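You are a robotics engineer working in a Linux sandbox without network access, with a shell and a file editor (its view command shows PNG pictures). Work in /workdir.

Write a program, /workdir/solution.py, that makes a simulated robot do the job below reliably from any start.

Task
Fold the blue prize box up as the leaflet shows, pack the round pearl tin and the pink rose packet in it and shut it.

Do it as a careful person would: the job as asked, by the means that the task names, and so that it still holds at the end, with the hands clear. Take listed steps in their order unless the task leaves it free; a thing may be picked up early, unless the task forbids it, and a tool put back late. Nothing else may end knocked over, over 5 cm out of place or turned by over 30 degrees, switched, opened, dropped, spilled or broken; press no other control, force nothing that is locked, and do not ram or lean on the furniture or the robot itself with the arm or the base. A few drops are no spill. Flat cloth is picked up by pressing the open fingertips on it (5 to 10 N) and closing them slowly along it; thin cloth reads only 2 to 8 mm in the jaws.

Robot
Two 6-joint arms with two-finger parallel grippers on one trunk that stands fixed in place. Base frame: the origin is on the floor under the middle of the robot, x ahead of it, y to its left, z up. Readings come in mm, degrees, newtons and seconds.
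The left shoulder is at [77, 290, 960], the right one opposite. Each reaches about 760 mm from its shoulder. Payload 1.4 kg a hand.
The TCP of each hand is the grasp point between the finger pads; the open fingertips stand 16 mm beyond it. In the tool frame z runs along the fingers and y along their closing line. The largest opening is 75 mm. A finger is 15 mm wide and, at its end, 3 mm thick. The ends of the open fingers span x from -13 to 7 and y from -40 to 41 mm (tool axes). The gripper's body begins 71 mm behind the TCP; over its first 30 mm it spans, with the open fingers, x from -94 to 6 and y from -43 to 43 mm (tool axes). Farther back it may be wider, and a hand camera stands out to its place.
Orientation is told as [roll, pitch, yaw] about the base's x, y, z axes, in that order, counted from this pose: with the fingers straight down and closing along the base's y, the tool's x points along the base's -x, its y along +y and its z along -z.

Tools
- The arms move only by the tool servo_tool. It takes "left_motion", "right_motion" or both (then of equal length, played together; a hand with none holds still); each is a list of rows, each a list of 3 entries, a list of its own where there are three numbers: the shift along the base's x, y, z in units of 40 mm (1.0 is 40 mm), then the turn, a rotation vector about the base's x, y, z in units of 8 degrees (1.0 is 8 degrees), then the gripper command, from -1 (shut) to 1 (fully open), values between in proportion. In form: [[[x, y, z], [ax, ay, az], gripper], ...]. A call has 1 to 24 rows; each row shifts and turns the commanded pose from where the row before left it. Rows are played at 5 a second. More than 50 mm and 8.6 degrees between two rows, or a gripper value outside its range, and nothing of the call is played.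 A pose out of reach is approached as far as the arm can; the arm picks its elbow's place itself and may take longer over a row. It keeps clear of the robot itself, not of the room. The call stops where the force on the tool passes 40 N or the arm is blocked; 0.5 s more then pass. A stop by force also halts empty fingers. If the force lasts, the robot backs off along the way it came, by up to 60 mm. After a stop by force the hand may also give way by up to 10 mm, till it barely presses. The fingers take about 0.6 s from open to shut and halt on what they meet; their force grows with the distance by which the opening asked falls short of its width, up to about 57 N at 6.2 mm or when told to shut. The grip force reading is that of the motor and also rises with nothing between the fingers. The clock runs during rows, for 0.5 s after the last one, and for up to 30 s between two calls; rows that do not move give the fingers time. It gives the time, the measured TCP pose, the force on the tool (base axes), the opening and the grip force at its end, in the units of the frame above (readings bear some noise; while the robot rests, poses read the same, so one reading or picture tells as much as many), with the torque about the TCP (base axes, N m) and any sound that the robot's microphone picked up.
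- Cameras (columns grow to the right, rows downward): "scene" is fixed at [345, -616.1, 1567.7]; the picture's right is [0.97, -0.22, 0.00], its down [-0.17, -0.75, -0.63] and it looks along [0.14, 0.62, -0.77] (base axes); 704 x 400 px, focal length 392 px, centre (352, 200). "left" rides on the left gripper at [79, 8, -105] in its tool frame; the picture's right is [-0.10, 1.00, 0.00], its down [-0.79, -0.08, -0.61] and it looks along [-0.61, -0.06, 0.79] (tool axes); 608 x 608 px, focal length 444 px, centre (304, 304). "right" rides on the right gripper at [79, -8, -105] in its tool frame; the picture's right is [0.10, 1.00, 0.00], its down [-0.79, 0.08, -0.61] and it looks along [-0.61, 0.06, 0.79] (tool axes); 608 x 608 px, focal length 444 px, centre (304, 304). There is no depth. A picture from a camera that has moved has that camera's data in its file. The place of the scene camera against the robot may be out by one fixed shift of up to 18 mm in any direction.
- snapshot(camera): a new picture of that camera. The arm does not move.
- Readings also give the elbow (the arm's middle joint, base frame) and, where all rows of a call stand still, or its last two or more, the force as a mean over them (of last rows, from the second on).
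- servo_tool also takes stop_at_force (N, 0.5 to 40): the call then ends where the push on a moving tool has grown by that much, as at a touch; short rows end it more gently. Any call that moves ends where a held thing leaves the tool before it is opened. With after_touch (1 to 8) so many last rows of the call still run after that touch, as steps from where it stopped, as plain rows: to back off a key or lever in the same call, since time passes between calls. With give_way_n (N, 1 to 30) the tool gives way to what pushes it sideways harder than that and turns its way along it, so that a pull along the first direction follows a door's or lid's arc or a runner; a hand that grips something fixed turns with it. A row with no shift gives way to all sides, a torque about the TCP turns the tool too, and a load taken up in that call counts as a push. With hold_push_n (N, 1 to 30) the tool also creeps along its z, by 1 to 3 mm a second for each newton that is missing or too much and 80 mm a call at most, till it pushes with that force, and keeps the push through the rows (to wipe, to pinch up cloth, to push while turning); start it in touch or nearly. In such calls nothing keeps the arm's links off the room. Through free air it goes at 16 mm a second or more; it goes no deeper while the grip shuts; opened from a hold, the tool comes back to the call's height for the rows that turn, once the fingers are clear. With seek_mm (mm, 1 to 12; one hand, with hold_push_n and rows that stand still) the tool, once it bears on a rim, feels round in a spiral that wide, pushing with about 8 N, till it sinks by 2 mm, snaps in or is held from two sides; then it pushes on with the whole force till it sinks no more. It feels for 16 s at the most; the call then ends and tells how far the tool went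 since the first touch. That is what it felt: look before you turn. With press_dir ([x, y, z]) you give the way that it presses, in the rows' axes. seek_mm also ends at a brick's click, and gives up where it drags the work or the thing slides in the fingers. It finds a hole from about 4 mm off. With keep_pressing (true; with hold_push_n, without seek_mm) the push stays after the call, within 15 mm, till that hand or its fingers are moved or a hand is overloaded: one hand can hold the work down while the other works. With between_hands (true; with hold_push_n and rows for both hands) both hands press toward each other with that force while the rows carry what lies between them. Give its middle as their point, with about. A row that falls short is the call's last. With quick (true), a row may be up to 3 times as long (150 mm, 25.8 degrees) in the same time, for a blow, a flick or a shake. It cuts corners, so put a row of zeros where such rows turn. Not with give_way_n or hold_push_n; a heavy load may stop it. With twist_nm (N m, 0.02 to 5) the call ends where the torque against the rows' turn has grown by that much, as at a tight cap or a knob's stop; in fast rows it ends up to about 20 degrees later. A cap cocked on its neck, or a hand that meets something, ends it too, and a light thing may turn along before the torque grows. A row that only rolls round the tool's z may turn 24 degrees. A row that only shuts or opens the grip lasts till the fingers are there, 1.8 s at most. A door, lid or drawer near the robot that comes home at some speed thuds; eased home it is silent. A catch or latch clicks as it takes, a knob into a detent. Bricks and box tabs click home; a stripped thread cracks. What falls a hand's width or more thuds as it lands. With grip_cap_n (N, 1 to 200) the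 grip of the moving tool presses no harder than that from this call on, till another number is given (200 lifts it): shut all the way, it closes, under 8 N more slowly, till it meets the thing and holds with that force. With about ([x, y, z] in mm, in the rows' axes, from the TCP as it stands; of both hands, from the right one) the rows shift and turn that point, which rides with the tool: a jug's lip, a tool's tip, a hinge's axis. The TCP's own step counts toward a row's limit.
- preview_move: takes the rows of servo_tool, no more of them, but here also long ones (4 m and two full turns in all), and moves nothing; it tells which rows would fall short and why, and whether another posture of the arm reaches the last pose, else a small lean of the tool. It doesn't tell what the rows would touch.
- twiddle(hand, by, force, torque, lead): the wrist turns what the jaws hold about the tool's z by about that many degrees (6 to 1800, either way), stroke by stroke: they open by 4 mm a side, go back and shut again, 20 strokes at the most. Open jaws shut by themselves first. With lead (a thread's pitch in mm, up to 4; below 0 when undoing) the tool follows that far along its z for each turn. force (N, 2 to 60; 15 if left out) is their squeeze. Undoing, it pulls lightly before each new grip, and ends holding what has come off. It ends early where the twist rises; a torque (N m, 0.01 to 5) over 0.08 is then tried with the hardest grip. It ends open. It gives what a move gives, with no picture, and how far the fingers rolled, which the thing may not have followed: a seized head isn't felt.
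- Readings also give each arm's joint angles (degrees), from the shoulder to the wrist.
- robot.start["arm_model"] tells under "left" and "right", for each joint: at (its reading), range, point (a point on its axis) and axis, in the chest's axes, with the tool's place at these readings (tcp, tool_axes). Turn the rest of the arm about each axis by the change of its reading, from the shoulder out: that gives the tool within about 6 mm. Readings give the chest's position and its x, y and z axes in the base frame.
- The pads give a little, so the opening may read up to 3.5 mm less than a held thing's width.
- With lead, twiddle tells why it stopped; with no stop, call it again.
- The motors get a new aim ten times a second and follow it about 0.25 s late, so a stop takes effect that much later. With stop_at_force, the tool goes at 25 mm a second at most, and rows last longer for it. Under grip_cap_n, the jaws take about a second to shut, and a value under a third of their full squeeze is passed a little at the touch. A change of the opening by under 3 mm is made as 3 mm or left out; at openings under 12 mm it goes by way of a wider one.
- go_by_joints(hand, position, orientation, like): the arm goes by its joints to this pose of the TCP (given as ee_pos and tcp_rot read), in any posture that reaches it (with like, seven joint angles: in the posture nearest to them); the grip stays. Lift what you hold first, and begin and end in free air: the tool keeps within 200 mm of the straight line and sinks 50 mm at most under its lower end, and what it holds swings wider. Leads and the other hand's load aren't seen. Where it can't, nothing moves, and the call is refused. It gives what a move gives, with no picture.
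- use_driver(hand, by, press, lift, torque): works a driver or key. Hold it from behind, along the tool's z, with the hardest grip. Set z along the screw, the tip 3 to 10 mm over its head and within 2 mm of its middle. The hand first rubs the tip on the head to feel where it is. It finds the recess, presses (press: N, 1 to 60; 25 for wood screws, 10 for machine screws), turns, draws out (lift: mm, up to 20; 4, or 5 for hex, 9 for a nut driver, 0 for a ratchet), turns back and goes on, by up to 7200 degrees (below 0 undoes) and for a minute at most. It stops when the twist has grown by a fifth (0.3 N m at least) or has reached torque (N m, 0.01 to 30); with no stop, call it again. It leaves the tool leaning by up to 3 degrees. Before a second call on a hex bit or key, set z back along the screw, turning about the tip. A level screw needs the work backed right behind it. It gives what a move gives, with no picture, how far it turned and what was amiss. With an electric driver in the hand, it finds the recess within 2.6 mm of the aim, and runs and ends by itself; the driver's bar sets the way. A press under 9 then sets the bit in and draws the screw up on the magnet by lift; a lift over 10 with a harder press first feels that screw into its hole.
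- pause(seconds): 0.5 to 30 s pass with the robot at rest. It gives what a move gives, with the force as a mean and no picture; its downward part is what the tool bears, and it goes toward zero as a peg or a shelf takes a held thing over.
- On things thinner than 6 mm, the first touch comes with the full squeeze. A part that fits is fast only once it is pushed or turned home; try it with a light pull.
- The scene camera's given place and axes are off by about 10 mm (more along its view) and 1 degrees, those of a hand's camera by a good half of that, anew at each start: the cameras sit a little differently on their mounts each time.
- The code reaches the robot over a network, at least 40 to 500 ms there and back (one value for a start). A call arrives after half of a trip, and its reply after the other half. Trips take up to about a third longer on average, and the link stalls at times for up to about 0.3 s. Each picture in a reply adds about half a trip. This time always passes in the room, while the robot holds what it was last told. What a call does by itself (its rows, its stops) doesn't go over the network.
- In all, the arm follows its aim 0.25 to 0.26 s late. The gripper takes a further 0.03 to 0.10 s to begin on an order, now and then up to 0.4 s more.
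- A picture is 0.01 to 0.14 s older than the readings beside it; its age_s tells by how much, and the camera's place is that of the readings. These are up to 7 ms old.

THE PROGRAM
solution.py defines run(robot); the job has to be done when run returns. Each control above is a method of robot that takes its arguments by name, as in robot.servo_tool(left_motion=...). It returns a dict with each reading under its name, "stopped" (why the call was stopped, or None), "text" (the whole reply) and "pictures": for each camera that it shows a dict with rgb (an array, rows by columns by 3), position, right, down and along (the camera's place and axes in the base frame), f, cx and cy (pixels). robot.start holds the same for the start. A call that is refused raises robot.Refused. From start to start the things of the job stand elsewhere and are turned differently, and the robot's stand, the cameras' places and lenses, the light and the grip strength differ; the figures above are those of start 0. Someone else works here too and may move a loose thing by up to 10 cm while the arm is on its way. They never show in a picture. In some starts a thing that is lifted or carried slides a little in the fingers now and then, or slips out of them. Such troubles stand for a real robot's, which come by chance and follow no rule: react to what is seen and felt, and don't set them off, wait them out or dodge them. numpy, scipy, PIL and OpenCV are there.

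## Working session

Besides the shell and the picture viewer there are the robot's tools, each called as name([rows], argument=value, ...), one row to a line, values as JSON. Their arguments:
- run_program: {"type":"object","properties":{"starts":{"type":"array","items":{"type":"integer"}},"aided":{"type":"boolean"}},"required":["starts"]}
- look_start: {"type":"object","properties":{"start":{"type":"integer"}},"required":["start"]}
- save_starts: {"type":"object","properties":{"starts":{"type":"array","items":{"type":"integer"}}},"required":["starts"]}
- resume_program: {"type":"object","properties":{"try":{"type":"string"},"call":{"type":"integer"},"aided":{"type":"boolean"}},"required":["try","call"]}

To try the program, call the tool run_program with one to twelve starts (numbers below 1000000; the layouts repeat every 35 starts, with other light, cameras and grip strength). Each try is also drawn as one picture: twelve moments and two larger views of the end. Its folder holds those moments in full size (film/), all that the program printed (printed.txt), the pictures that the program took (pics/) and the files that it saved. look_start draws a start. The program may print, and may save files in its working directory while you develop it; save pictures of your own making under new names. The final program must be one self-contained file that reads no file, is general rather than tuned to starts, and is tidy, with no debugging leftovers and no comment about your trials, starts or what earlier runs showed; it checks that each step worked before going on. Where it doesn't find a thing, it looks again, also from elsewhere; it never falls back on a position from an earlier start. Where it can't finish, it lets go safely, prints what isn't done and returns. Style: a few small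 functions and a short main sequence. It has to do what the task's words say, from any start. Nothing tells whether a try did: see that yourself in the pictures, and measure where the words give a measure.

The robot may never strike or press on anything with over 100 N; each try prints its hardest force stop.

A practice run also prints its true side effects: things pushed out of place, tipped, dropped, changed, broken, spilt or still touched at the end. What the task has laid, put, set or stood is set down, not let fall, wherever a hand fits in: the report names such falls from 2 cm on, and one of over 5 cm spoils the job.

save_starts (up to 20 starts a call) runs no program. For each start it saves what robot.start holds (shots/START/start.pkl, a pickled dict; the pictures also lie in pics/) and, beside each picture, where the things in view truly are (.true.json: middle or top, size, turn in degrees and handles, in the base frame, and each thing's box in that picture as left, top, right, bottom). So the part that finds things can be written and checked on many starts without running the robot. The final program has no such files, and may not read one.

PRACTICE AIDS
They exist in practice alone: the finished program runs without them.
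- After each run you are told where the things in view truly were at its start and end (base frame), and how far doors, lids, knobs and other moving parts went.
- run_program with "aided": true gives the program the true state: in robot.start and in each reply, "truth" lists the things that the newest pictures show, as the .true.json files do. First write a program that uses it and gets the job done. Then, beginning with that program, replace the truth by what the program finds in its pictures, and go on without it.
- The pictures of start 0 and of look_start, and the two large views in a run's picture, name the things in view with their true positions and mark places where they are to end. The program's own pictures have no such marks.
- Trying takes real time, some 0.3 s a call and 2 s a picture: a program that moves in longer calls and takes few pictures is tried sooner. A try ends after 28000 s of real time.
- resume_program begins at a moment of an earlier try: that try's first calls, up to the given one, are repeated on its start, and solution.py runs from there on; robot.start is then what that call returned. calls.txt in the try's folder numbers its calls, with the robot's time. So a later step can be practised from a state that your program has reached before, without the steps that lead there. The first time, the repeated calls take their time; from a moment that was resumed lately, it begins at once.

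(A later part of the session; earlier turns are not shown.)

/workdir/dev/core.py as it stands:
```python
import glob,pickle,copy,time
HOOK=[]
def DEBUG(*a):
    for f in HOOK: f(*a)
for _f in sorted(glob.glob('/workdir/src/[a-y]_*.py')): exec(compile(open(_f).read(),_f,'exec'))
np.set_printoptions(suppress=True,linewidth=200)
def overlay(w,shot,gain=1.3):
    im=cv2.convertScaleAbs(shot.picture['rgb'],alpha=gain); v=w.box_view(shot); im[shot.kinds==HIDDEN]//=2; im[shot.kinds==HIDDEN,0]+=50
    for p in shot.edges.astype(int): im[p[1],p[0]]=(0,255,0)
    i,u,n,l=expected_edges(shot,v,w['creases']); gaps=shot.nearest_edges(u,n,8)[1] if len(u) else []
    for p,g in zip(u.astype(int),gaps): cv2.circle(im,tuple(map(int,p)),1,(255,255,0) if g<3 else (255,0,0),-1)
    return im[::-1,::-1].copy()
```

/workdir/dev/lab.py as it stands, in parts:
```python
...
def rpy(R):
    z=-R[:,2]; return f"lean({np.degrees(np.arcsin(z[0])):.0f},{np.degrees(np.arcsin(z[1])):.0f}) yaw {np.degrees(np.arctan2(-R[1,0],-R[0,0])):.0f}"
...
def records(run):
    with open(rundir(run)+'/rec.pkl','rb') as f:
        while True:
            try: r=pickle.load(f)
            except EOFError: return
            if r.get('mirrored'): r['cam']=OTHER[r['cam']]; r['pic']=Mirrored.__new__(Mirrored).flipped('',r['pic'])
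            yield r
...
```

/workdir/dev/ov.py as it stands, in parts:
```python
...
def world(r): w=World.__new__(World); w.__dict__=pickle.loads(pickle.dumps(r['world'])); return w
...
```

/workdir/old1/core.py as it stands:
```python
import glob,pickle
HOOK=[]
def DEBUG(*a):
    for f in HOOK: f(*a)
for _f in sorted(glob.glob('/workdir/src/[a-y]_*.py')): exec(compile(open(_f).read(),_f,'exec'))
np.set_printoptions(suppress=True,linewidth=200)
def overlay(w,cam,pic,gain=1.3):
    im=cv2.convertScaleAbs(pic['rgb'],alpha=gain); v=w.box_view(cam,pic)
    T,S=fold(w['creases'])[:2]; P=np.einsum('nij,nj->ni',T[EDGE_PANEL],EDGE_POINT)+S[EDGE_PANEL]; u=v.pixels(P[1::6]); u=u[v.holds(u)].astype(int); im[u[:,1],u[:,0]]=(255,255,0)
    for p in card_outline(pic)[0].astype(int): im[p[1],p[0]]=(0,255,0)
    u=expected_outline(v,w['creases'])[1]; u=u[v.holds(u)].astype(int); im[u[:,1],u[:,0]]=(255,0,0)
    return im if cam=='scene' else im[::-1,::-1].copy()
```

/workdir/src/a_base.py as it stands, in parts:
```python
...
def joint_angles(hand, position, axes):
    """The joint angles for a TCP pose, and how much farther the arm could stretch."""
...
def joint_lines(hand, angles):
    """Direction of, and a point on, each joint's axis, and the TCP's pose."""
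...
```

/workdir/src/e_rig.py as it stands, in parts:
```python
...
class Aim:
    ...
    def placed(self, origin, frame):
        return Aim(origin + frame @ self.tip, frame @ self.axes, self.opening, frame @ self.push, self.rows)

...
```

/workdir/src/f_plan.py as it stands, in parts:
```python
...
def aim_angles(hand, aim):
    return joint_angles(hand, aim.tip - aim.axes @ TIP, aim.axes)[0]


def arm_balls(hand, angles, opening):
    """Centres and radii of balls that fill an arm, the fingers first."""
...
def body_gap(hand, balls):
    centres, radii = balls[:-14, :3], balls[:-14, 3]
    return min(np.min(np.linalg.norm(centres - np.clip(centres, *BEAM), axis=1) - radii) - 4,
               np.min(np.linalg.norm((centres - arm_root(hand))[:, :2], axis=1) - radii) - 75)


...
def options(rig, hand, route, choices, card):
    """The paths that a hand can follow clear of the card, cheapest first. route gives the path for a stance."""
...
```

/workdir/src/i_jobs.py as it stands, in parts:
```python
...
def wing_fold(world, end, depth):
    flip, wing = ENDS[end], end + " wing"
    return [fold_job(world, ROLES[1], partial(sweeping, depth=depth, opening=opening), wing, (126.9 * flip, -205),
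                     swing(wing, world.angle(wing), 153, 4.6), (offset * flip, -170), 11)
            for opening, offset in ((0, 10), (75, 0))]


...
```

```bash
cd /workdir; head -40 runs/074*/log.txt | cut -c1-200; V='^ plan\|^ glance\|^ *?' bash dev/L 074 | tail -n +10
```

```text
resume 0.8 070_start5 331
== 332 RESYNC left [-0.3  0.1  2.4] t=672
look 334 0.90 (390,83,-2) e(4,-16,-2.1)
 plan 7s r lean(-8,-30) yaw -85 o75 l lean(-0,20) yaw -0 o0
 glance 339 0.93 1766 (-0.8,0.8,0.1) (-0.2,0.6,0.2)
4 [ -99.2 -205.    28.1] [0. 0. 0.] is [-104.8 -207.7   26. ] [ 0.7  3.3 -3.6] lean(-7,-30) yaw -85 [1.5, -1.9, 4.6]
5 [ -99.2 -205.    16.1] [0. 0. 0.] is [-107.  -208.9   13.7] [ 0.8  4.5 -4.7] lean(-7,-30) yaw -85 [0.2, 0.1, 3.0]
6 [ -97.4 -205.     8.1] [-0. -0. -3.] is [-109.6 -211.     6.7] [  3.1  10.6 -13.1] lean(-5,-30) yaw -86 [-2.1, -3.5, 10.2]
7 [ -88.4 -204.9    8.1] [ 4.9 -0.  -4. ] is [-108.3 -212.4    5.2] [  8.6  10.6 -14.3] lean(-4,-30) yaw -87 [-3.4, -4.7, 7.6]
8 [ -84.6 -204.9   19. ] [7.6 0.  1. ] is [ -89.1 -212.8   15.2] [ 8.4  6.  -4. ] lean(-6,-29) yaw -87 [-7.0, -2.6, -1.8]
look 353 0.88 (389,83,-1) e(4,-16,-2.2)
== 353 folding the near wing t=704
 plan 6s r lean(-8,-30) yaw -85 o75 l lean(-0,20) yaw -0 o0
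 glance 358 0.91 1960 (-1.0,0.7,0.1) (-0.6,0.7,0.2)
359 . 3 x(0.0,0.0,0.0) m(17,8,3) r(-105,-213,5) l(-1,-165,5) front=90 rim=80 inner=99 FS=90 FFE=90 FBE=86 FW=82 NS=89 NFE=90 NBE=89 NW=15 x=385 y=99
look 364 0.89 (389,83,-1) e(4,-16,-2.1) FW=86/82 NW=17/15
== 364 folding the near wing t=730
 plan 6s r lean(-7,-30) yaw -85 o75 l lean(-0,20) yaw -0 o0
 glance 369 0.94 1947 (-0.8,0.8,0.0) (-0.5,0.6,0.1)
370 . 3 x(0.0,0.0,0.0) m(3,7,1) r(-90,-212,7) l(-5,-166,5)
371 . 4 x(0.0,0.0,0.0) m(1,7,1) r(-86,-212,18) l(-4,-166,5) NW=31
372 . 5 x(0.1,0.5,0.1) m(3,7,3) r(-81,-212,23) l(-4,-166,5) NW=43
373 . 6 x(0.4,1.1,0.3) m(4,6,3) r(-91,-211,27) l(-4,-166,5) NW=58
374 . 6 x(0.7,1.6,0.5) m(3,7,2) r(-89,-211,27) l(-3,-166,5) NW=60
375 . 7 x(1.0,2.1,0.7) m(-2,4,0) r(-77,-209,32) l(-3,-166,5) NW=85
376 . 8 x(0.8,2.4,0.7) m(2,4,0) r(-72,-209,32) l(-3,-166,5) NW=93
377 . 9 x(1.0,2.8,0.8) m(2,3,-1) r(-63,-208,31) l(-4,-166,5) NW=111
378 . 10 x(1.1,3.1,0.7) m(-1,3,-0) r(-54,-208,25) l(-3,-167,5) NW=133
379 . 11 x(1.0,3.3,0.7) m(-1,1,-1) r(-48,-206,19) l(-4,-167,5) NW=150
381 . 12 x(0.9,3.3,0.6) m(-2,2,-0) r(-47,-207,19) l(-4,-167,5)
382 . 16 x(0.7,3.5,0.6) m(3,3,-1) r(-79,-208,86) l(-2,-169,87) NW=89
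== 384 RESYNC right [-0.   0.7 -2. ] t=777
look 386 0.91 (388,83,-1) e(4,-15,-1.7) NW=90/89
== 386 folding the back t=777
 plan 0s l lean(-0,27) yaw -90 o45
 glance 389 0.52 1698 (0.1,-0.2,0.0) (0.6,-0.1,0.0)
392 . 12 x(0.0,0.0,0.0) m(1,-3,-2) l(-92,-7,87) back=14 x=378
== 393 RESYNC left [-0.1 -0.7 -2. ] t=801
look 395 0.76 (383,84,-1) e(5,-15,-2.2) back=14/14
== 395 folding the flap t=801
== 353 near wing t=704 look 364 0.89 (389,83,-1) e(4,-16,-2.1) FW=86/82 NW=17/15
== 364 near wing t=730 == 384 RESYNC right [-0. 0.7 -2. ] t=777 look 386 0.91 (388,83,-1) e(4,-15,-1.7) NW=90/89
== 386 back t=777 == 393 RESYNC left [-0.1 -0.7 -2. ] t=801 look 395 0.76 (383,84,-1) e(5,-15,-2.2) back=14/14
== 395 flap t=801 == 412 RESYNC right [ 0.6 0.8 -3.7] t=843 look 414 0.94 (383,84,-1) e(5,-16,-2.1) flap=64/64
== 414 back t=843 look 432 0.61 (383,85,-1) e(5,-15,-2.1) back=44/44 lid=11/11
look 435 0.92 (384,85,-1) e(6,-15,-2.0) back=43/44 lid=12/11
== 435 packing the pearl tin t=882 gift 438 tin 0.75 (349,291,0) e(15,-13,53)
look 446 0.73 (383,85,-1) e(5,-15,-2.0)
gift 446 tin 0.83 (428,107,0) e(7,-19,53)
== 446 packing the rose packet t=904 gift 449 packet 0.78 (531,-385,-43) e(-5,-36,-1)
look 457 0.73 (382,84,-1) e(5,-16,-2.3)
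gift 457 packet 0.64 (341,41,0) e(6,-22,-1)
== 457 packing the rose packet t=933 gift 460 packet 0.87 (357,50,-1) e(22,-13,-2)
look 468 0.72 (381,85,-1) e(5,-15,-2.2)
gift 468 packet 0.65 (340,49,0) e(1,-20,-1)
== 468 packing the rose packet t=959 gift 471 packet 0.81 (345,53,-2) e(6,-16,-3)
look 479 0.74 (381,85,-1) e(5,-15,-2.2)
gift 479 packet 0.86 (360,54,-3) e(7,-17,-3)
== 479 lid t=984 look 499 0.18 (381,95,-3) e(3,-69,-3.9) back=91/47 lid=92/21 flap=88/63 FW=84/78
look 502 0.41 (384,149,-1) e(6,-15,-2.2) back=46/47 lid=39/21 flap=79/63 FW=84/78 NW=82/89
look 505 0.89 (387,149,-1) e(9,-15,-2.1) lid=23/21 FW=81/78
== 505 lid t=1030 == 505 moving the box t=1030 == 511 RESYNC left [ 0.3 -0. -2.5] t=1051 look 513 0.68 (390,81,-0) e(4,-16,-2.0)
== 531 RESYNC left [-0. -0.3 -2.1] t=1087 look 533 0.21 (393,93,-2) e(6,-64,-2.4) back=55/47 lid=36/21 flap=72/63
look 536 0.22 (393,91,-1) e(6,-66,-1.2) back=53/47 lid=37/21 flap=73/63 FW=80/77
look 539 0.90 (395,140,-2) e(8,-17,-2.0) lid=24/21
== 539 lid t=1097 == 539 moving the box t=1097 look 547 0.68 (392,81,-0) e(5,-16,-2.1) lid=21/20
look 567 0.90 (392,146,0) e(6,-16,-1.9) lid=24/21
== 567 lid t=1153 == 567 moving the box t=1153 == 573 RESYNC left [ 0.2 -0.2 -2.4] t=1174 look 575 0.68 (392,82,-0) e(5,-16,-2.3)
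== 593 RESYNC left [ 0.2 -0.2 -2.2] t=1210 look 595 0.90 (393,147,-1) e(6,-16,-1.8) lid=24/21
FAILED lid did not come off
595 front=90 rim=80 inner=99 back=47 lid=21 flap=63 FS=89 FFE=90 FBE=86 FW=75 NS=89 NFE=90 NBE=90 NW=89 x=387 y=163
real 466 s
```

```bash
cd /workdir/dev; python - <<'EOF'
from lab import *
r=[r for r in records('074_start5') if r['n']==339][0]
g=Rig.__new__(Rig); g.__dict__.update(r['rig']); g.reading=r['reading']
jobs=wing_fold(g.world,'near',None)
for job in jobs:
  for c,p,b in options(g,'right',*job['right'])[:8]:
    a=p[2].placed(*g.world.box()); q=aim_angles('right',a); balls=arm_balls('right',q,75)
    print(round(c,1),rpy(p[2].axes),p[2].opening,np.round(q),np.round(joint_lines('right',q)[1][4]),round(body_gap('right',balls)))
for r in records('074_start5'):
    if 340<r['n']<348: print(r['n'],r['cam'],r['reading']['right_joint angles'] if 'right_joint angles' in r['reading'] else r['reading'].keys(), np.round(joint_angles('right',*r['rig']['command']['right'])[0],1))
EOF
cd ..; bash dev/L 074 479,499
```

```text
1.0 lean(-16,-0) yaw 90 0.0 [ 57.  22. 137.  14. 103. -32.] [208. -70. 927.] 19
1.3 lean(-15,10) yaw 87 0.0 [ 60.  29. 127.  26. 108. -26.] [211. -39. 917.] 19
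1.4 lean(-8,-0) yaw 90 0.0 [ 53.  23. 132.  20.  96. -35.] [231. -71. 932.] 27
1.6 lean(-15,-10) yaw 93 0.0 [ 54.  15. 146.   2.  97. -37.] [ 205. -102.  933.] 17
1.7 lean(-8,-10) yaw 91 0.0 [ 49.  16. 141.  10.  90. -39.] [ 229. -103.  937.] 26
2.0 lean(-8,10) yaw 89 0.0 [ 56.  31. 122.  31. 102. -31.] [233. -40. 922.] 27
2.4 lean(-15,20) yaw 84 0.0 [ 62.  38. 116.  39. 112. -21.] [216. -10. 903.] 20
2.6 lean(-7,-20) yaw 93 0.0 [ 44.  11. 149.  -0.  82. -44.] [ 228. -136.  938.] 25
0.4 lean(-9,-0) yaw 90 75.0 [ 48.  25. 127.  22.  97. -41.] [268. -72. 937.] 66
0.6 lean(-4,-0) yaw 90 75.0 [ 46.  28. 123.  27.  93. -43.] [283. -72. 935.] 72
0.6 lean(-16,-0) yaw 90 75.0 [ 51.  23. 131.  16. 102. -38.] [247. -71. 936.] 59
0.7 lean(-9,10) yaw 88 75.0 [ 51.  33. 117.  33. 103. -36.] [271. -41. 927.] 67
0.8 lean(-9,-10) yaw 92 75.0 [ 43.  19. 135.  12.  89. -45.] [ 266. -104.  942.] 66
0.8 lean(-4,10) yaw 89 75.0 [ 49.  35. 114.  37.  99. -38.] [285. -41. 925.] 73
0.9 lean(-4,-10) yaw 91 75.0 [ 41.  22. 131.  17.  85. -47.] [ 282. -105.  941.] 72
0.9 lean(-16,10) yaw 87 75.0 [ 54.  30. 121.  28. 108. -33.] [251. -40. 927.] 59
343 right [15.4, 20.5, 0.0, 157.2, -15.2, 61.1, 104.6] [ 16.4  21.7 156.6 -16.6  63.9 105.2]
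344 scene [15.4, 20.5, 0.0, 157.2, -15.2, 61.1, 104.6] [ 16.4  21.7 156.6 -16.6  63.9 105.2]
346 right [14.7, 21.2, 0.0, 155.2, -12.6, 60.9, 104.0] [ 15.   22.1 152.8 -19.5  67.  105.6]
347 scene [14.7, 21.2, 0.0, 155.2, -12.6, 60.9, 104.0] [ 15.   22.1 152.8 -19.5  67.  105.6]
#### runs/074_start5
look 479 0.74 (381,85,-1) e(5,-15,-2.2)
gift 479 packet 0.86 (360,54,-3) e(7,-17,-3)
== 479 lid t=984  plan 1s r lean(-0,-42) yaw -0 o75 l lean(-0,25) yaw 90 o70
 glance 484 0.65 2717 (-1.7,0.9,0.1) (-0.1,0.9,0.1)
485 . 3 m(5,2,1) r(-5,-187,56) o 72.8 l(-1,87,35) back=47
486 . 4 m(-2,-1,-2) r(2,-154,76) o 72.8 l(-3,87,36) back=60
487 . 5 m(-1,-1,-2) r(1,-121,83) o 72.8 l(-3,86,36) back=77 lid=14 FBE=89
488 . 6 m(-0,-1,-2) r(0,-87,78) o 72.8 l(-3,86,36) back=90 lid=22
489 . 7 m(-2,5,-6) r(2,-66,67) o 72.8 l(-2,88,35) lid=42 x=378 y=102
490 . 7 m(-1,5,-6) r(1,-66,67) o 72.8 l(-0,88,36) FBE=90
491 . 7 m(-2,5,-6) r(2,-65,67) o 72.8 l(-0,88,35) FW=80
492 . 8 m(-2,8,-13) r(2,-64,67) o 72.8 l(1,89,34) FBE=94 NBE=94
493 . 8 m(-2,6,-13) r(2,-62,67) o 72.8 l(1,91,34) FBE=96 FW=79 NBE=96 y=105
494 . 8 m(-2,5,-14) r(2,-61,67) o 72.8 l(1,92,34) FBE=98 NBE=98
look 499 0.18 (381,95,-3) e(3,-69,-3.9) back=91/47 lid=92/21 flap=88/63 FW=84/78
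```

```bash
cd /workdir; ls; wc -l src/*.py dev/*.py; cat src/a_base.py
```

```text
dev
old1
pics
runs
shots
solution.py
src
start0
   128 src/a_base.py
   126 src/b_box.py
   166 src/c_vision.py
   180 src/d_model.py
   163 src/e_rig.py
   214 src/f_plan.py
   179 src/g_fold.py
   134 src/h_look.py
   161 src/i_jobs.py
   111 src/j_pack.py
   133 src/k_main.py
    34 dev/body.py
    22 dev/col.py
    12 dev/core.py
    52 dev/dry.py
     4 dev/ed.py
    40 dev/err.py
    28 dev/err2.py
    56 dev/fit0.py
    69 dev/fit1.py
    28 dev/geo.py
    15 dev/kp.py
   110 dev/lab.py
   109 dev/lib.py
    12 dev/mont.py
    24 dev/ov.py
     9 dev/sh.py
    76 dev/steps.py
     4 dev/stub.py
    17 dev/t1.py
     8 dev/t2.py
     7 dev/t3.py
    13 dev/t4.py
     8 dev/t5.py
     6 dev/v1.py
     8 dev/v2.py
    11 dev/v3.py
    15 dev/v4.py
    16 dev/v5.py
    16 dev/v6.py
    12 dev/v7.py
    11 dev/vis.py
    44 dev/x1.py
    27 dev/x2.py
  2618 total
"""Fold the blue prize box, pack the pearl tin and the rose packet in it and shut it.

Lengths are in mm and angles in degrees. In the box's frame the origin is under the middle of its floor,
x points away from the robot, y towards the front wall and z up.
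"""
import re
from contextlib import suppress
from copy import deepcopy
from functools import partial
from itertools import product

import cv2
import numpy as np
from scipy.spatial import cKDTree
from scipy.spatial.distance import cdist
from scipy.spatial.transform import Rotation

HANDS = {"left": 1, "right": -1}
OTHER = {"left": "right", "right": "left"}
X, Y, Z = np.eye(3)
TABLE = 750.0       # height of its top


class Failed(Exception):
    """A step of the job could not be done."""


# ---------------------------------------------------------------- geometry

def vec(*values):
    return np.array(values, float)


def unit(v):
    return v / np.maximum(np.linalg.norm(v, axis=-1, keepdims=True), 1e-9)


def grid(*ranges):
    return np.stack(np.meshgrid(*ranges, indexing="ij"), axis=-1).reshape(-1, len(ranges)).astype(float)


def turn(rotation_vector):
    return cv2.Rodrigues(np.radians(rotation_vector))[0]


def turn_vector(matrix):
    return Rotation.from_matrix(matrix).as_rotvec(degrees=True)


def tool_axes(roll, pitch, yaw):
    return Rotation.from_euler("xyz", [roll, pitch, yaw], degrees=True).as_matrix() @ np.diag([-1.0, 1, -1])


# ---------------------------------------------------------------- arms

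TIP = vec(1.5, 0, 16)           # middle of the shut fingers' end, in the tool frame
UPPER_ARM, FOREARM, WRIST, TOOL = vec(0, 0, 264), vec(-60, 0, 245), vec(0, 0, 74), vec(44, 0, 166.5)
JOINT_MIN, JOINT_MAX = vec(-148, -88, 32, -88, 2, -118), vec(173, 118, 175, 88, 178, 118)

STIFFNESS = np.radians(vec(80, 80, 80, 10, 10, 10))     # N m a degree
STICKING = vec(0.2, 0.4, 0.45, 0.3, 0.3, 0.3)           # how far each joint trails its command
FLEX = 0.07                                             # give that the joints' readings miss, as a share


def arm_root(hand):
    return vec(60, 300 * HANDS[hand], 960)


def joint_angles(hand, position, axes):
    """The joint angles for a TCP pose, and how much farther the arm could stretch."""
    side = HANDS[hand]
    wrist = position - axes @ TOOL - arm_root(hand)
    out = unit(wrist * (1, 1, 0))
    across = np.cross(Z, out)
    link = unit(axes[:, 2] - (axes[:, 2] @ across) * across)
    end = wrist - WRIST[2] * link - 20 * out
    upper, fore, span = UPPER_ARM[2], np.linalg.norm(FOREARM), np.linalg.norm(end)
    bend = np.arccos(np.clip((span ** 2 - upper ** 2 - fore ** 2) / (2 * upper * fore), -1, 1))
    shoulder = np.arctan2(end @ out, end[2]) - np.arctan2(fore * np.sin(bend), upper + fore * np.cos(bend))
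    elbow = bend + np.arctan2(-FOREARM[0], FOREARM[2])
    pitch = np.arctan2(link @ out, link[2]) % (2 * np.pi) - shoulder - elbow
    neutral = np.cross(across, link)
    roll = np.arctan2(np.cross(axes[:, 0], neutral) @ axes[:, 2], neutral @ axes[:, 0])
    angles = (-side * np.arctan2(out[1], out[0]), shoulder, elbow, pitch,
              np.pi / 2 + side * np.arcsin(axes[:, 2] @ across), side * roll)
    return np.degrees(angles), upper + fore - span


def joint_lines(hand, angles):
    """Direction of, and a point on, each joint's axis, and the TCP's pose."""
    side = HANDS[hand]
    links = (0 * X, 20 * X, UPPER_ARM, FOREARM, WRIST, 0 * X)
    hinges = (-side * Z, Y, Y, Y, -side * X, -side * Z)
    point, frame, directions, points = arm_root(hand), np.eye(3), [], []
    for link, hinge, angle in zip(links, hinges, angles - vec(0, 0, 0, 0, 90, 0)):
        point = point + frame @ link
        directions.append(frame @ hinge)
        points.append(point)
        frame = frame @ turn(hinge * angle)
    return np.array(directions), np.array(points), (point + frame @ TOOL, frame)


def give_per_newton(hand, angles):
    """How far each joint's command must lead it for the fingertips to push along x, y or z."""
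    directions, points, (position, axes) = joint_lines(hand, angles)
    return np.cross(directions, position + axes @ TIP - points) / 1000 / STIFFNESS[:, None] * (1 + FLEX)


def reach_margin(hand, position, axes):
    angles, stretch = joint_angles(hand, position, axes)
    return min(stretch - 3, np.min(angles - JOINT_MIN), np.min(JOINT_MAX - angles))


# Spread of an arm's faults: joint offsets, sag under weight (3 joints), play in the wrist (2), shift of its root.
ARM_SPREAD = np.r_[1, 1, 1, 2, 1.3, 2, [0.15] * 3, [0.3] * 2, [1.0] * 3]


def fault_effects(hand, position, axes):
    """Shift and turn of the TCP (6 rows) for a unit of each of the arm's faults."""
    directions, points, _ = joint_lines(hand, joint_angles(hand, position, axes)[0])
    masses = ((1, 1.4, (points[1] + points[2]) / 2), (2, 1.0, (points[2] + points[3]) / 2),
              (3, 0.45, 0.3 * points[3] + 0.7 * points[4]), (4, 1.1, points[4] + axes @ vec(5, 0, 65)))
    load = np.array([sum(9.81e-3 * mass * np.cross(Z, centre - points[j]) @ directions[j]
                         for last, mass, centre in masses if last >= j) for j in range(6)])
    joints = np.c_[np.radians(np.cross(directions, position - points)), directions].T
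    return np.c_[joints, joints[:, 1:4] * load[1:4], joints[:, 3:5] * np.tanh(load[3:5] / 0.1), np.eye(6)[:, :3]]
```

```bash
cd /workdir; cat src/b_box.py src/e_rig.py
```

```text
# ---------------------------------------------------------------- the box

CARD = 2.6                      # thickness
HALF_X, HALF_Y, WALL = 91.5, 81.5, 48.0


def both_halves(*points):
    return list(points) + [(-x, y) for x, y in reversed(points)]


def cutting_pattern():
    """For each panel: its parent, the way it points from its crease, the crease's distance and its outline."""
    panels = {
        "floor": (None, X, 0, both_halves((91.5, -81.5), (91.5, 81.5))),
        "front": ("floor", Y, 81.5, both_halves((91.5, 81.5), (91.5, 130.3))),
        "rim": ("front", Y, 129.5, both_halves((89, 129.5), (88.6, 136.5))),
        "inner": ("rim", Y, 136.5, both_halves((88.6, 136.5), (85.8, 182.4), (68.3, 182.4), (65.6, 185.4),
                                               (35.2, 185.4), (32.7, 182.4))),
        "back": ("floor", -Y, 81.6, both_halves((91.5, -130.4), (91.5, -81.5))),
        "lid": ("back", -Y, 129.7, both_halves((87.8, -283.2), (87.8, -129.7))),
        "flap": ("lid", -Y, 282.7, both_halves((70.4, -322.7), (82.2, -282.7)))}
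    halves = {
        "side": ("floor", X, 91.5, [(91.5, -79), (139.4, -79), (139.4, 79), (91.5, 79)]),
        "front ear": ("side", Y, 78.1, [(94.8, 78), (137.5, 78), (137.5, 118.1), (127.5, 138.1), (94.8, 138.1)]),
        "back ear": ("side", -Y, 78.1, [(94.8, -78), (94.8, -133.7), (127.5, -133.7), (137.5, -113.8), (137.5, -78)]),
        "wing": ("lid", X, 87.0, [(87, -276.4), (126.9, -260.6), (126.9, -179.9), (115.9, -158.7), (102.8, -142.4),
                                  (87, -134.7)])}
    for where, flip in (("far ", 1), ("near ", -1)):
        for name, (parent, way, crease, outline) in halves.items():
            panels[where + name] = (where + parent if parent == "side" else parent, way * (flip, 1, 1), crease,
                                    [(flip * x, y) for x, y in outline][::flip])
    return panels


PANELS = cutting_pattern()
NAMES = list(PANELS)
SLOTS = [[(x, 72.6), (x, 77.3), (x + 36.7, 77.3), (x + 36.7, 72.6)] for x in (32.0, -68.7)]


def carried_by():
    """Which creases (columns) move which panels (rows)."""
    table = np.eye(len(NAMES))
    for k, name in enumerate(NAMES[1:], 1):
        table[k] += table[NAMES.index(PANELS[name][0])]
    return table[:, 1:]


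def pattern_map():
    """The flat card as a picture of panel numbers, a pixel a millimetre; -1 beside it."""
    picture = np.full((2 * PATTERN_REACH, 2 * PATTERN_REACH), -1, np.int32)
    for k, outline in [(k, PANELS[name][3]) for k, name in enumerate(NAMES)] + [(-1, slot) for slot in SLOTS]:
        cv2.fillPoly(picture, [np.round(np.add(outline, PATTERN_REACH)).astype(np.int32)], k)
    return picture


def panel_at(spots):
    cells = np.clip(np.round(spots[..., :2]) + PATTERN_REACH, 0, 2 * PATTERN_REACH - 1).astype(int)
    return PATTERN[cells[..., 1], cells[..., 0]]


def edge_samples():
    """Points on the upper and lower edges of all panels: panel, place and the step to the next one."""
    rows = []
    for k, outline in [(k, PANELS[name][3]) for k, name in enumerate(NAMES)] + [(0, slot) for slot in SLOTS]:
        for a, b in zip(np.array(outline), np.roll(outline, -1, axis=0)):
            count = int(np.ceil(np.linalg.norm(b - a) / 2))
            rows += [(k, *(a + (b - a) * (i + 0.5) / count), z, *(b - a) / count, 0)
                     for i in range(count) for z in (0.1, CARD - 0.1)]
    rows = np.array(rows)
    return rows[:, 0].astype(int), rows[:, 1:4], rows[:, 4:]


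def face_samples():
    """Points spread over the faces and edges of all panels: panel and place."""
    spots = grid(np.arange(-144, 145, 12), np.arange(-318, 186, 12), [CARD])
    panels = panel_at(spots)
    return np.r_[panels[panels >= 0], EDGE_PANEL[::13]], np.r_[spots[panels >= 0], EDGE_POINT[::13]]


CARRIED_BY = carried_by()
PATTERN_REACH = 330
PATTERN = pattern_map()
EDGE_PANEL, EDGE_POINT, EDGE_STEP = edge_samples()
EDGE_IS_CUT = panel_at(EDGE_POINT + 1.5 * unit(np.cross(EDGE_STEP, Z))) < 0
FACE_PANEL, FACE_POINT = face_samples()


def fold(angles):
    """For these crease angles: each panel's turn and shift, and each crease's direction and place."""
    turns, shifts, directions, points = [np.eye(3)], [np.zeros(3)], [], []
    for name, angle in zip(NAMES[1:], angles):
        parent, way, crease, _ = PANELS[name]
        k, axis, point = NAMES.index(parent), np.cross(way, Z), way * crease + Z * CARD / 2
        directions.append(turns[k] @ axis)
        points.append(turns[k] @ point + shifts[k])
        turns.append(turns[k] @ turn(axis * angle))
        shifts.append(points[-1] - turns[-1] @ point)
    return [np.array(part) for part in (turns, shifts, directions, points)]


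def card_points(angles, flat="floor"):
    """Points all over the folded card, while the panel named flat lies on the table."""
    turns, shifts = fold(angles)[:2]
    base = NAMES.index(flat)
    return (np.einsum("nij,nj->ni", turns[FACE_PANEL], FACE_POINT) + shifts[FACE_PANEL] - shifts[base]) @ turns[base]


def raised_card(angles, flat="floor", without=()):
    """Points on the parts of the card that stand off the table."""
    points = card_points(angles, flat)
    return points[(points[:, 2] > 12) & ~np.isin(FACE_PANEL, [NAMES.index(name) for name in without])]


def with_angles(angles, changes):
    return np.array([changes.get(name, angle) for name, angle in zip(NAMES[1:], angles)])


def on_panel(angles, name, spot, flat="floor"):
    """Where a spot on a panel's outside is, which way the panel points and which way it folds,
    while the panel named flat lies on the table."""
    turns, shifts = fold(angles)[:2]
    k, base = NAMES.index(name), NAMES.index(flat)
    place = turns[k] @ vec(*spot, 0) + shifts[k] - shifts[base]
    return np.array([place, turns[k] @ PANELS[name][1], turns[k][:, 2]]) @ turns[base]


# ---------------------------------------------------------------- moving

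class Aim:
    """Where a hand's fingertips are to be, how wide apart, what force they are to exert, and in how many rows.
    Along way, the force is adjusted until they get there. Along feel, they find out where the card truly is."""

    def __init__(self, tip, axes, opening=0.0, push=(0, 0, 0), rows=1, way=None, feel=None):
        self.tip, self.axes, self.opening, self.push = np.array(tip, float), axes, opening, np.array(push, float)
        self.rows, self.way, self.feel = rows, way, feel

    def towards(self, other, share):
        return Aim(self.tip + share * (other.tip - self.tip),
                   turn(share * turn_vector(other.axes @ self.axes.T)) @ self.axes,
                   self.opening + share * (other.opening - self.opening), self.push + share * (other.push - self.push))

    def placed(self, origin, frame):
        return Aim(origin + frame @ self.tip, frame @ self.axes, self.opening, frame @ self.push, self.rows)

    def but(self, shift=0, **changes):
        return Aim(**{**vars(self), "tip": self.tip + shift, "rows": 1, "way": None, "feel": None, **changes})


def row_moves(poses):
    return np.array([((b[0] - a[0]) / 40, turn_vector(b[1] @ a[1].T) / 8) for a, b in zip(poses, poses[1:])])


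def row(shift, spin, opening):
    return [shift.tolist(), spin.tolist(), float(opening / 37.5 - 1)]


def swap_sides(text):
    return re.sub("left|right", lambda word: OTHER[word[0]], text)


class Mirrored:
    """The robot as seen in a mirror, so that a box whose lid lies to the left is folded like any other."""
    FLIP = vec(1, -1, 1)

    def __init__(self, robot):
        self.robot, self.start = robot, self.flipped("", robot.start)

    def flipped(self, name, value):
        if isinstance(value, dict):
            return {swap_sides(key): value["rgb"].shape[1] - part if key == "cx" else self.flipped(key, part)
                    for key, part in value.items()} | ({"right": -self.FLIP * value["right"]} if "rgb" in value else {})
        if name.endswith(("_ee_pos", "_tcp_rot")) or name in ("position", "down", "along"):
            return self.FLIP * value * (-1 if name.endswith("_rot") else 1)
        if name.endswith("_motion"):
            return [[(self.FLIP * shift).tolist(), (-self.FLIP * spin).tolist(), grip] for shift, spin, grip in value]
        return value[:, ::-1] if name == "rgb" else swap_sides(value) if isinstance(value, str) else value

    def __getattr__(self, tool):
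        return lambda **arguments: self.flipped("", getattr(self.robot, tool)(**self.flipped("", arguments)))


class Rig:
    """The robot, moved by the true places of its fingertips."""

    def __init__(self, robot):
        self.robot, self.reading, self.world = robot, robot.start, World()
        self.command, self.aim, self.lead, self.wood, self.obstacles = {}, {}, {}, {}, np.zeros((1, 3))
        self.table, self.place, self.gifts, self.heard = None, None, {}, ""
        for hand in HANDS:
            self.settle(hand, 75)

    def settle(self, hand, opening):
        """Takes the place where a hand has come to rest as its aim."""
        position, axes = self.world.true_pose(hand, *self.read(hand))
        self.command[hand], self.lead[hand] = self.read(hand), np.zeros(6)
        self.aim[hand] = Aim(position + axes @ TIP, axes, opening)

    def read(self, hand):
        return np.array(self.reading[hand + "_ee_pos"]), tool_axes(*self.reading[hand + "_tcp_rot"])

    def in_box(self, aim):
        origin, frame = self.world.box()
        return aim.placed(-frame.T @ origin, frame.T)

    def state(self, hand):
        """Where a hand truly is in the box's frame, with its force as the give of its joints tells it."""
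        angles = joint_angles(hand, *self.read(hand))[0]
        give = joint_angles(hand, *self.command[hand])[0] - angles - self.lead[hand]
        position, axes = self.world.true_pose(hand, *joint_lines(hand, angles - FLEX * give)[2])
        push = np.linalg.lstsq(give_per_newton(hand, angles) / STICKING[:, None], (1 + FLEX) * give / STICKING,
                               rcond=None)[0]
        return self.in_box(Aim(position + axes @ TIP, axes, self.reading[hand + "_opening"], push))

    def angles_for(self, hand, aim):
        return joint_angles(hand, *self.world.read_pose(hand, aim.tip - aim.axes @ TIP, aim.axes))[0]

    def steps(self, paths, pace, rest):
        """Each hand's path cut into one aim a row, in the base frame."""
        steps = {hand: [self.aim[hand]] for hand in paths}
        for stage in zip(*paths.values()):
            legs = [(steps[hand][-1], aim.placed(*self.world.box())) for hand, aim in zip(paths, stage)]
            count = int(max(max(np.linalg.norm(b.tip - a.tip) / pace, np.linalg.norm(b.push - a.push) / 4, b.rows - 1,
                                np.linalg.norm(turn_vector(b.axes @ a.axes.T)) / 6) for a, b in legs)) + 1
            for hand, (a, b) in zip(paths, legs):
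                steps[hand] += [a.towards(b, (k + 1) / count) for k in range(count)]
        return {hand: aims + aims[-1:] * rest for hand, aims in steps.items()}

    def commands(self, hand, aims):
        """The poses to command so that the soft, sticking joints bring the hand to these aims."""
        angles, poses = [self.angles_for(hand, aim) for aim in aims], [self.command[hand]]
        for aim, before, now in zip(aims[1:], angles, angles[1:]):
            self.lead[hand] = np.clip(self.lead[hand] + 2 * (now - before), -STICKING, STICKING)
            poses.append(joint_lines(hand, now + self.lead[hand] + give_per_newton(hand, now) @ aim.push)[2])
        return poses

    def move(self, paths, pace=30, rest=0, **options):
        """Takes each given hand through its list of aims, pace mm a row; tells whether they went all the way."""
        steps, rows = self.steps(paths, pace, rest), {hand: [] for hand in paths}
        poses = {hand: self.commands(hand, aims) for hand, aims in steps.items()}
        moves = {hand: row_moves(way) for hand, way in poses.items()}
        parts = np.max([np.linalg.norm(way, axis=2) / (1.2, 1.05) for way in moves.values()], axis=(0, 2)) // 1 + 1
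        for hand in paths:
            for (shift, spin), aim, count in zip(moves[hand], steps[hand][1:], parts.astype(int)):
                rows[hand] += [row(shift / count, spin / count, aim.opening)] * count
        for hand in paths:
            self.aim[hand] = steps[hand][-1]
        return all(self.play({hand: rows[hand][first:first + 24] for hand in rows}, **options)
                   for first in range(0, len(rows[hand]), 24))

    def play(self, rows, **options):
        """One call of the servo tool, keeping track of the commanded poses; tells whether all rows were played."""
        self.reading = self.robot.servo_tool(**{hand + "_motion": rows[hand] for hand in rows}, **options)
        self.heard += "".join(re.findall("heard:(.*)", self.reading["text"]))
        short = [int(number) - 1 for number in re.findall(r"out of reach.*?row (\d+)", self.reading["text"])]
        for hand in rows:
            position, axes = self.command[hand]
            for shift, spin, _ in rows[hand][:min(short, default=None)]:
                position, axes = position + 40 * vec(*shift), turn(8 * vec(*spin)) @ axes
            if short or self.reading["stopped"]:
                self.settle(hand, self.aim[hand].opening)
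            if not self.reading["stopped"]:
                self.command[hand] = position, axes
        return not (short or self.reading["stopped"])

    def objection(self, paths, margin):
        """Why the robot would not take the hands through these aims, if they came nearer it and each other by a margin."""
        motions = {}
        for hand, path in paths.items():
            aims = [path[k].placed(*self.world.box()) for k in np.unique(np.linspace(0, len(path) - 1, 24, dtype=int))]
            poses = [self.command[hand]]
            for aim in aims:
                angles = self.angles_for(hand, aim.but(-margin * vec(0.7, HANDS[hand], 0) * aim.push.any()))
                poses.append(joint_lines(hand, angles + give_per_newton(hand, angles) @ aim.push)[2])
            motions[hand + "_motion"] = [row(*move, aim.opening) for move, aim in zip(row_moves(poses), aims)]
        lines = self.robot.preview_move(**motions)["text"].splitlines()
        return " ".join(line for line in lines if "fall short" in line)

    def go(self, hand, *aims, **options):
        return self.move({hand: aims}, **options)

    def shot(self, hand, calibrate=False):
        picture, opening = self.robot.snapshot(camera=hand)["pictures"][hand], self.reading[hand + "_opening"]
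        if hand not in self.world.mounts:
            self.world.mounts[hand], self.wood[hand] = camera_mount(self.robot.start, hand), wood_tint(picture)
        if calibrate:
            self.world.see_fingers(hand, picture, 75)
        return Shot(hand, picture, self.wood[hand], gripper_mask(picture, self.world.tool_view(hand, picture), opening))
```

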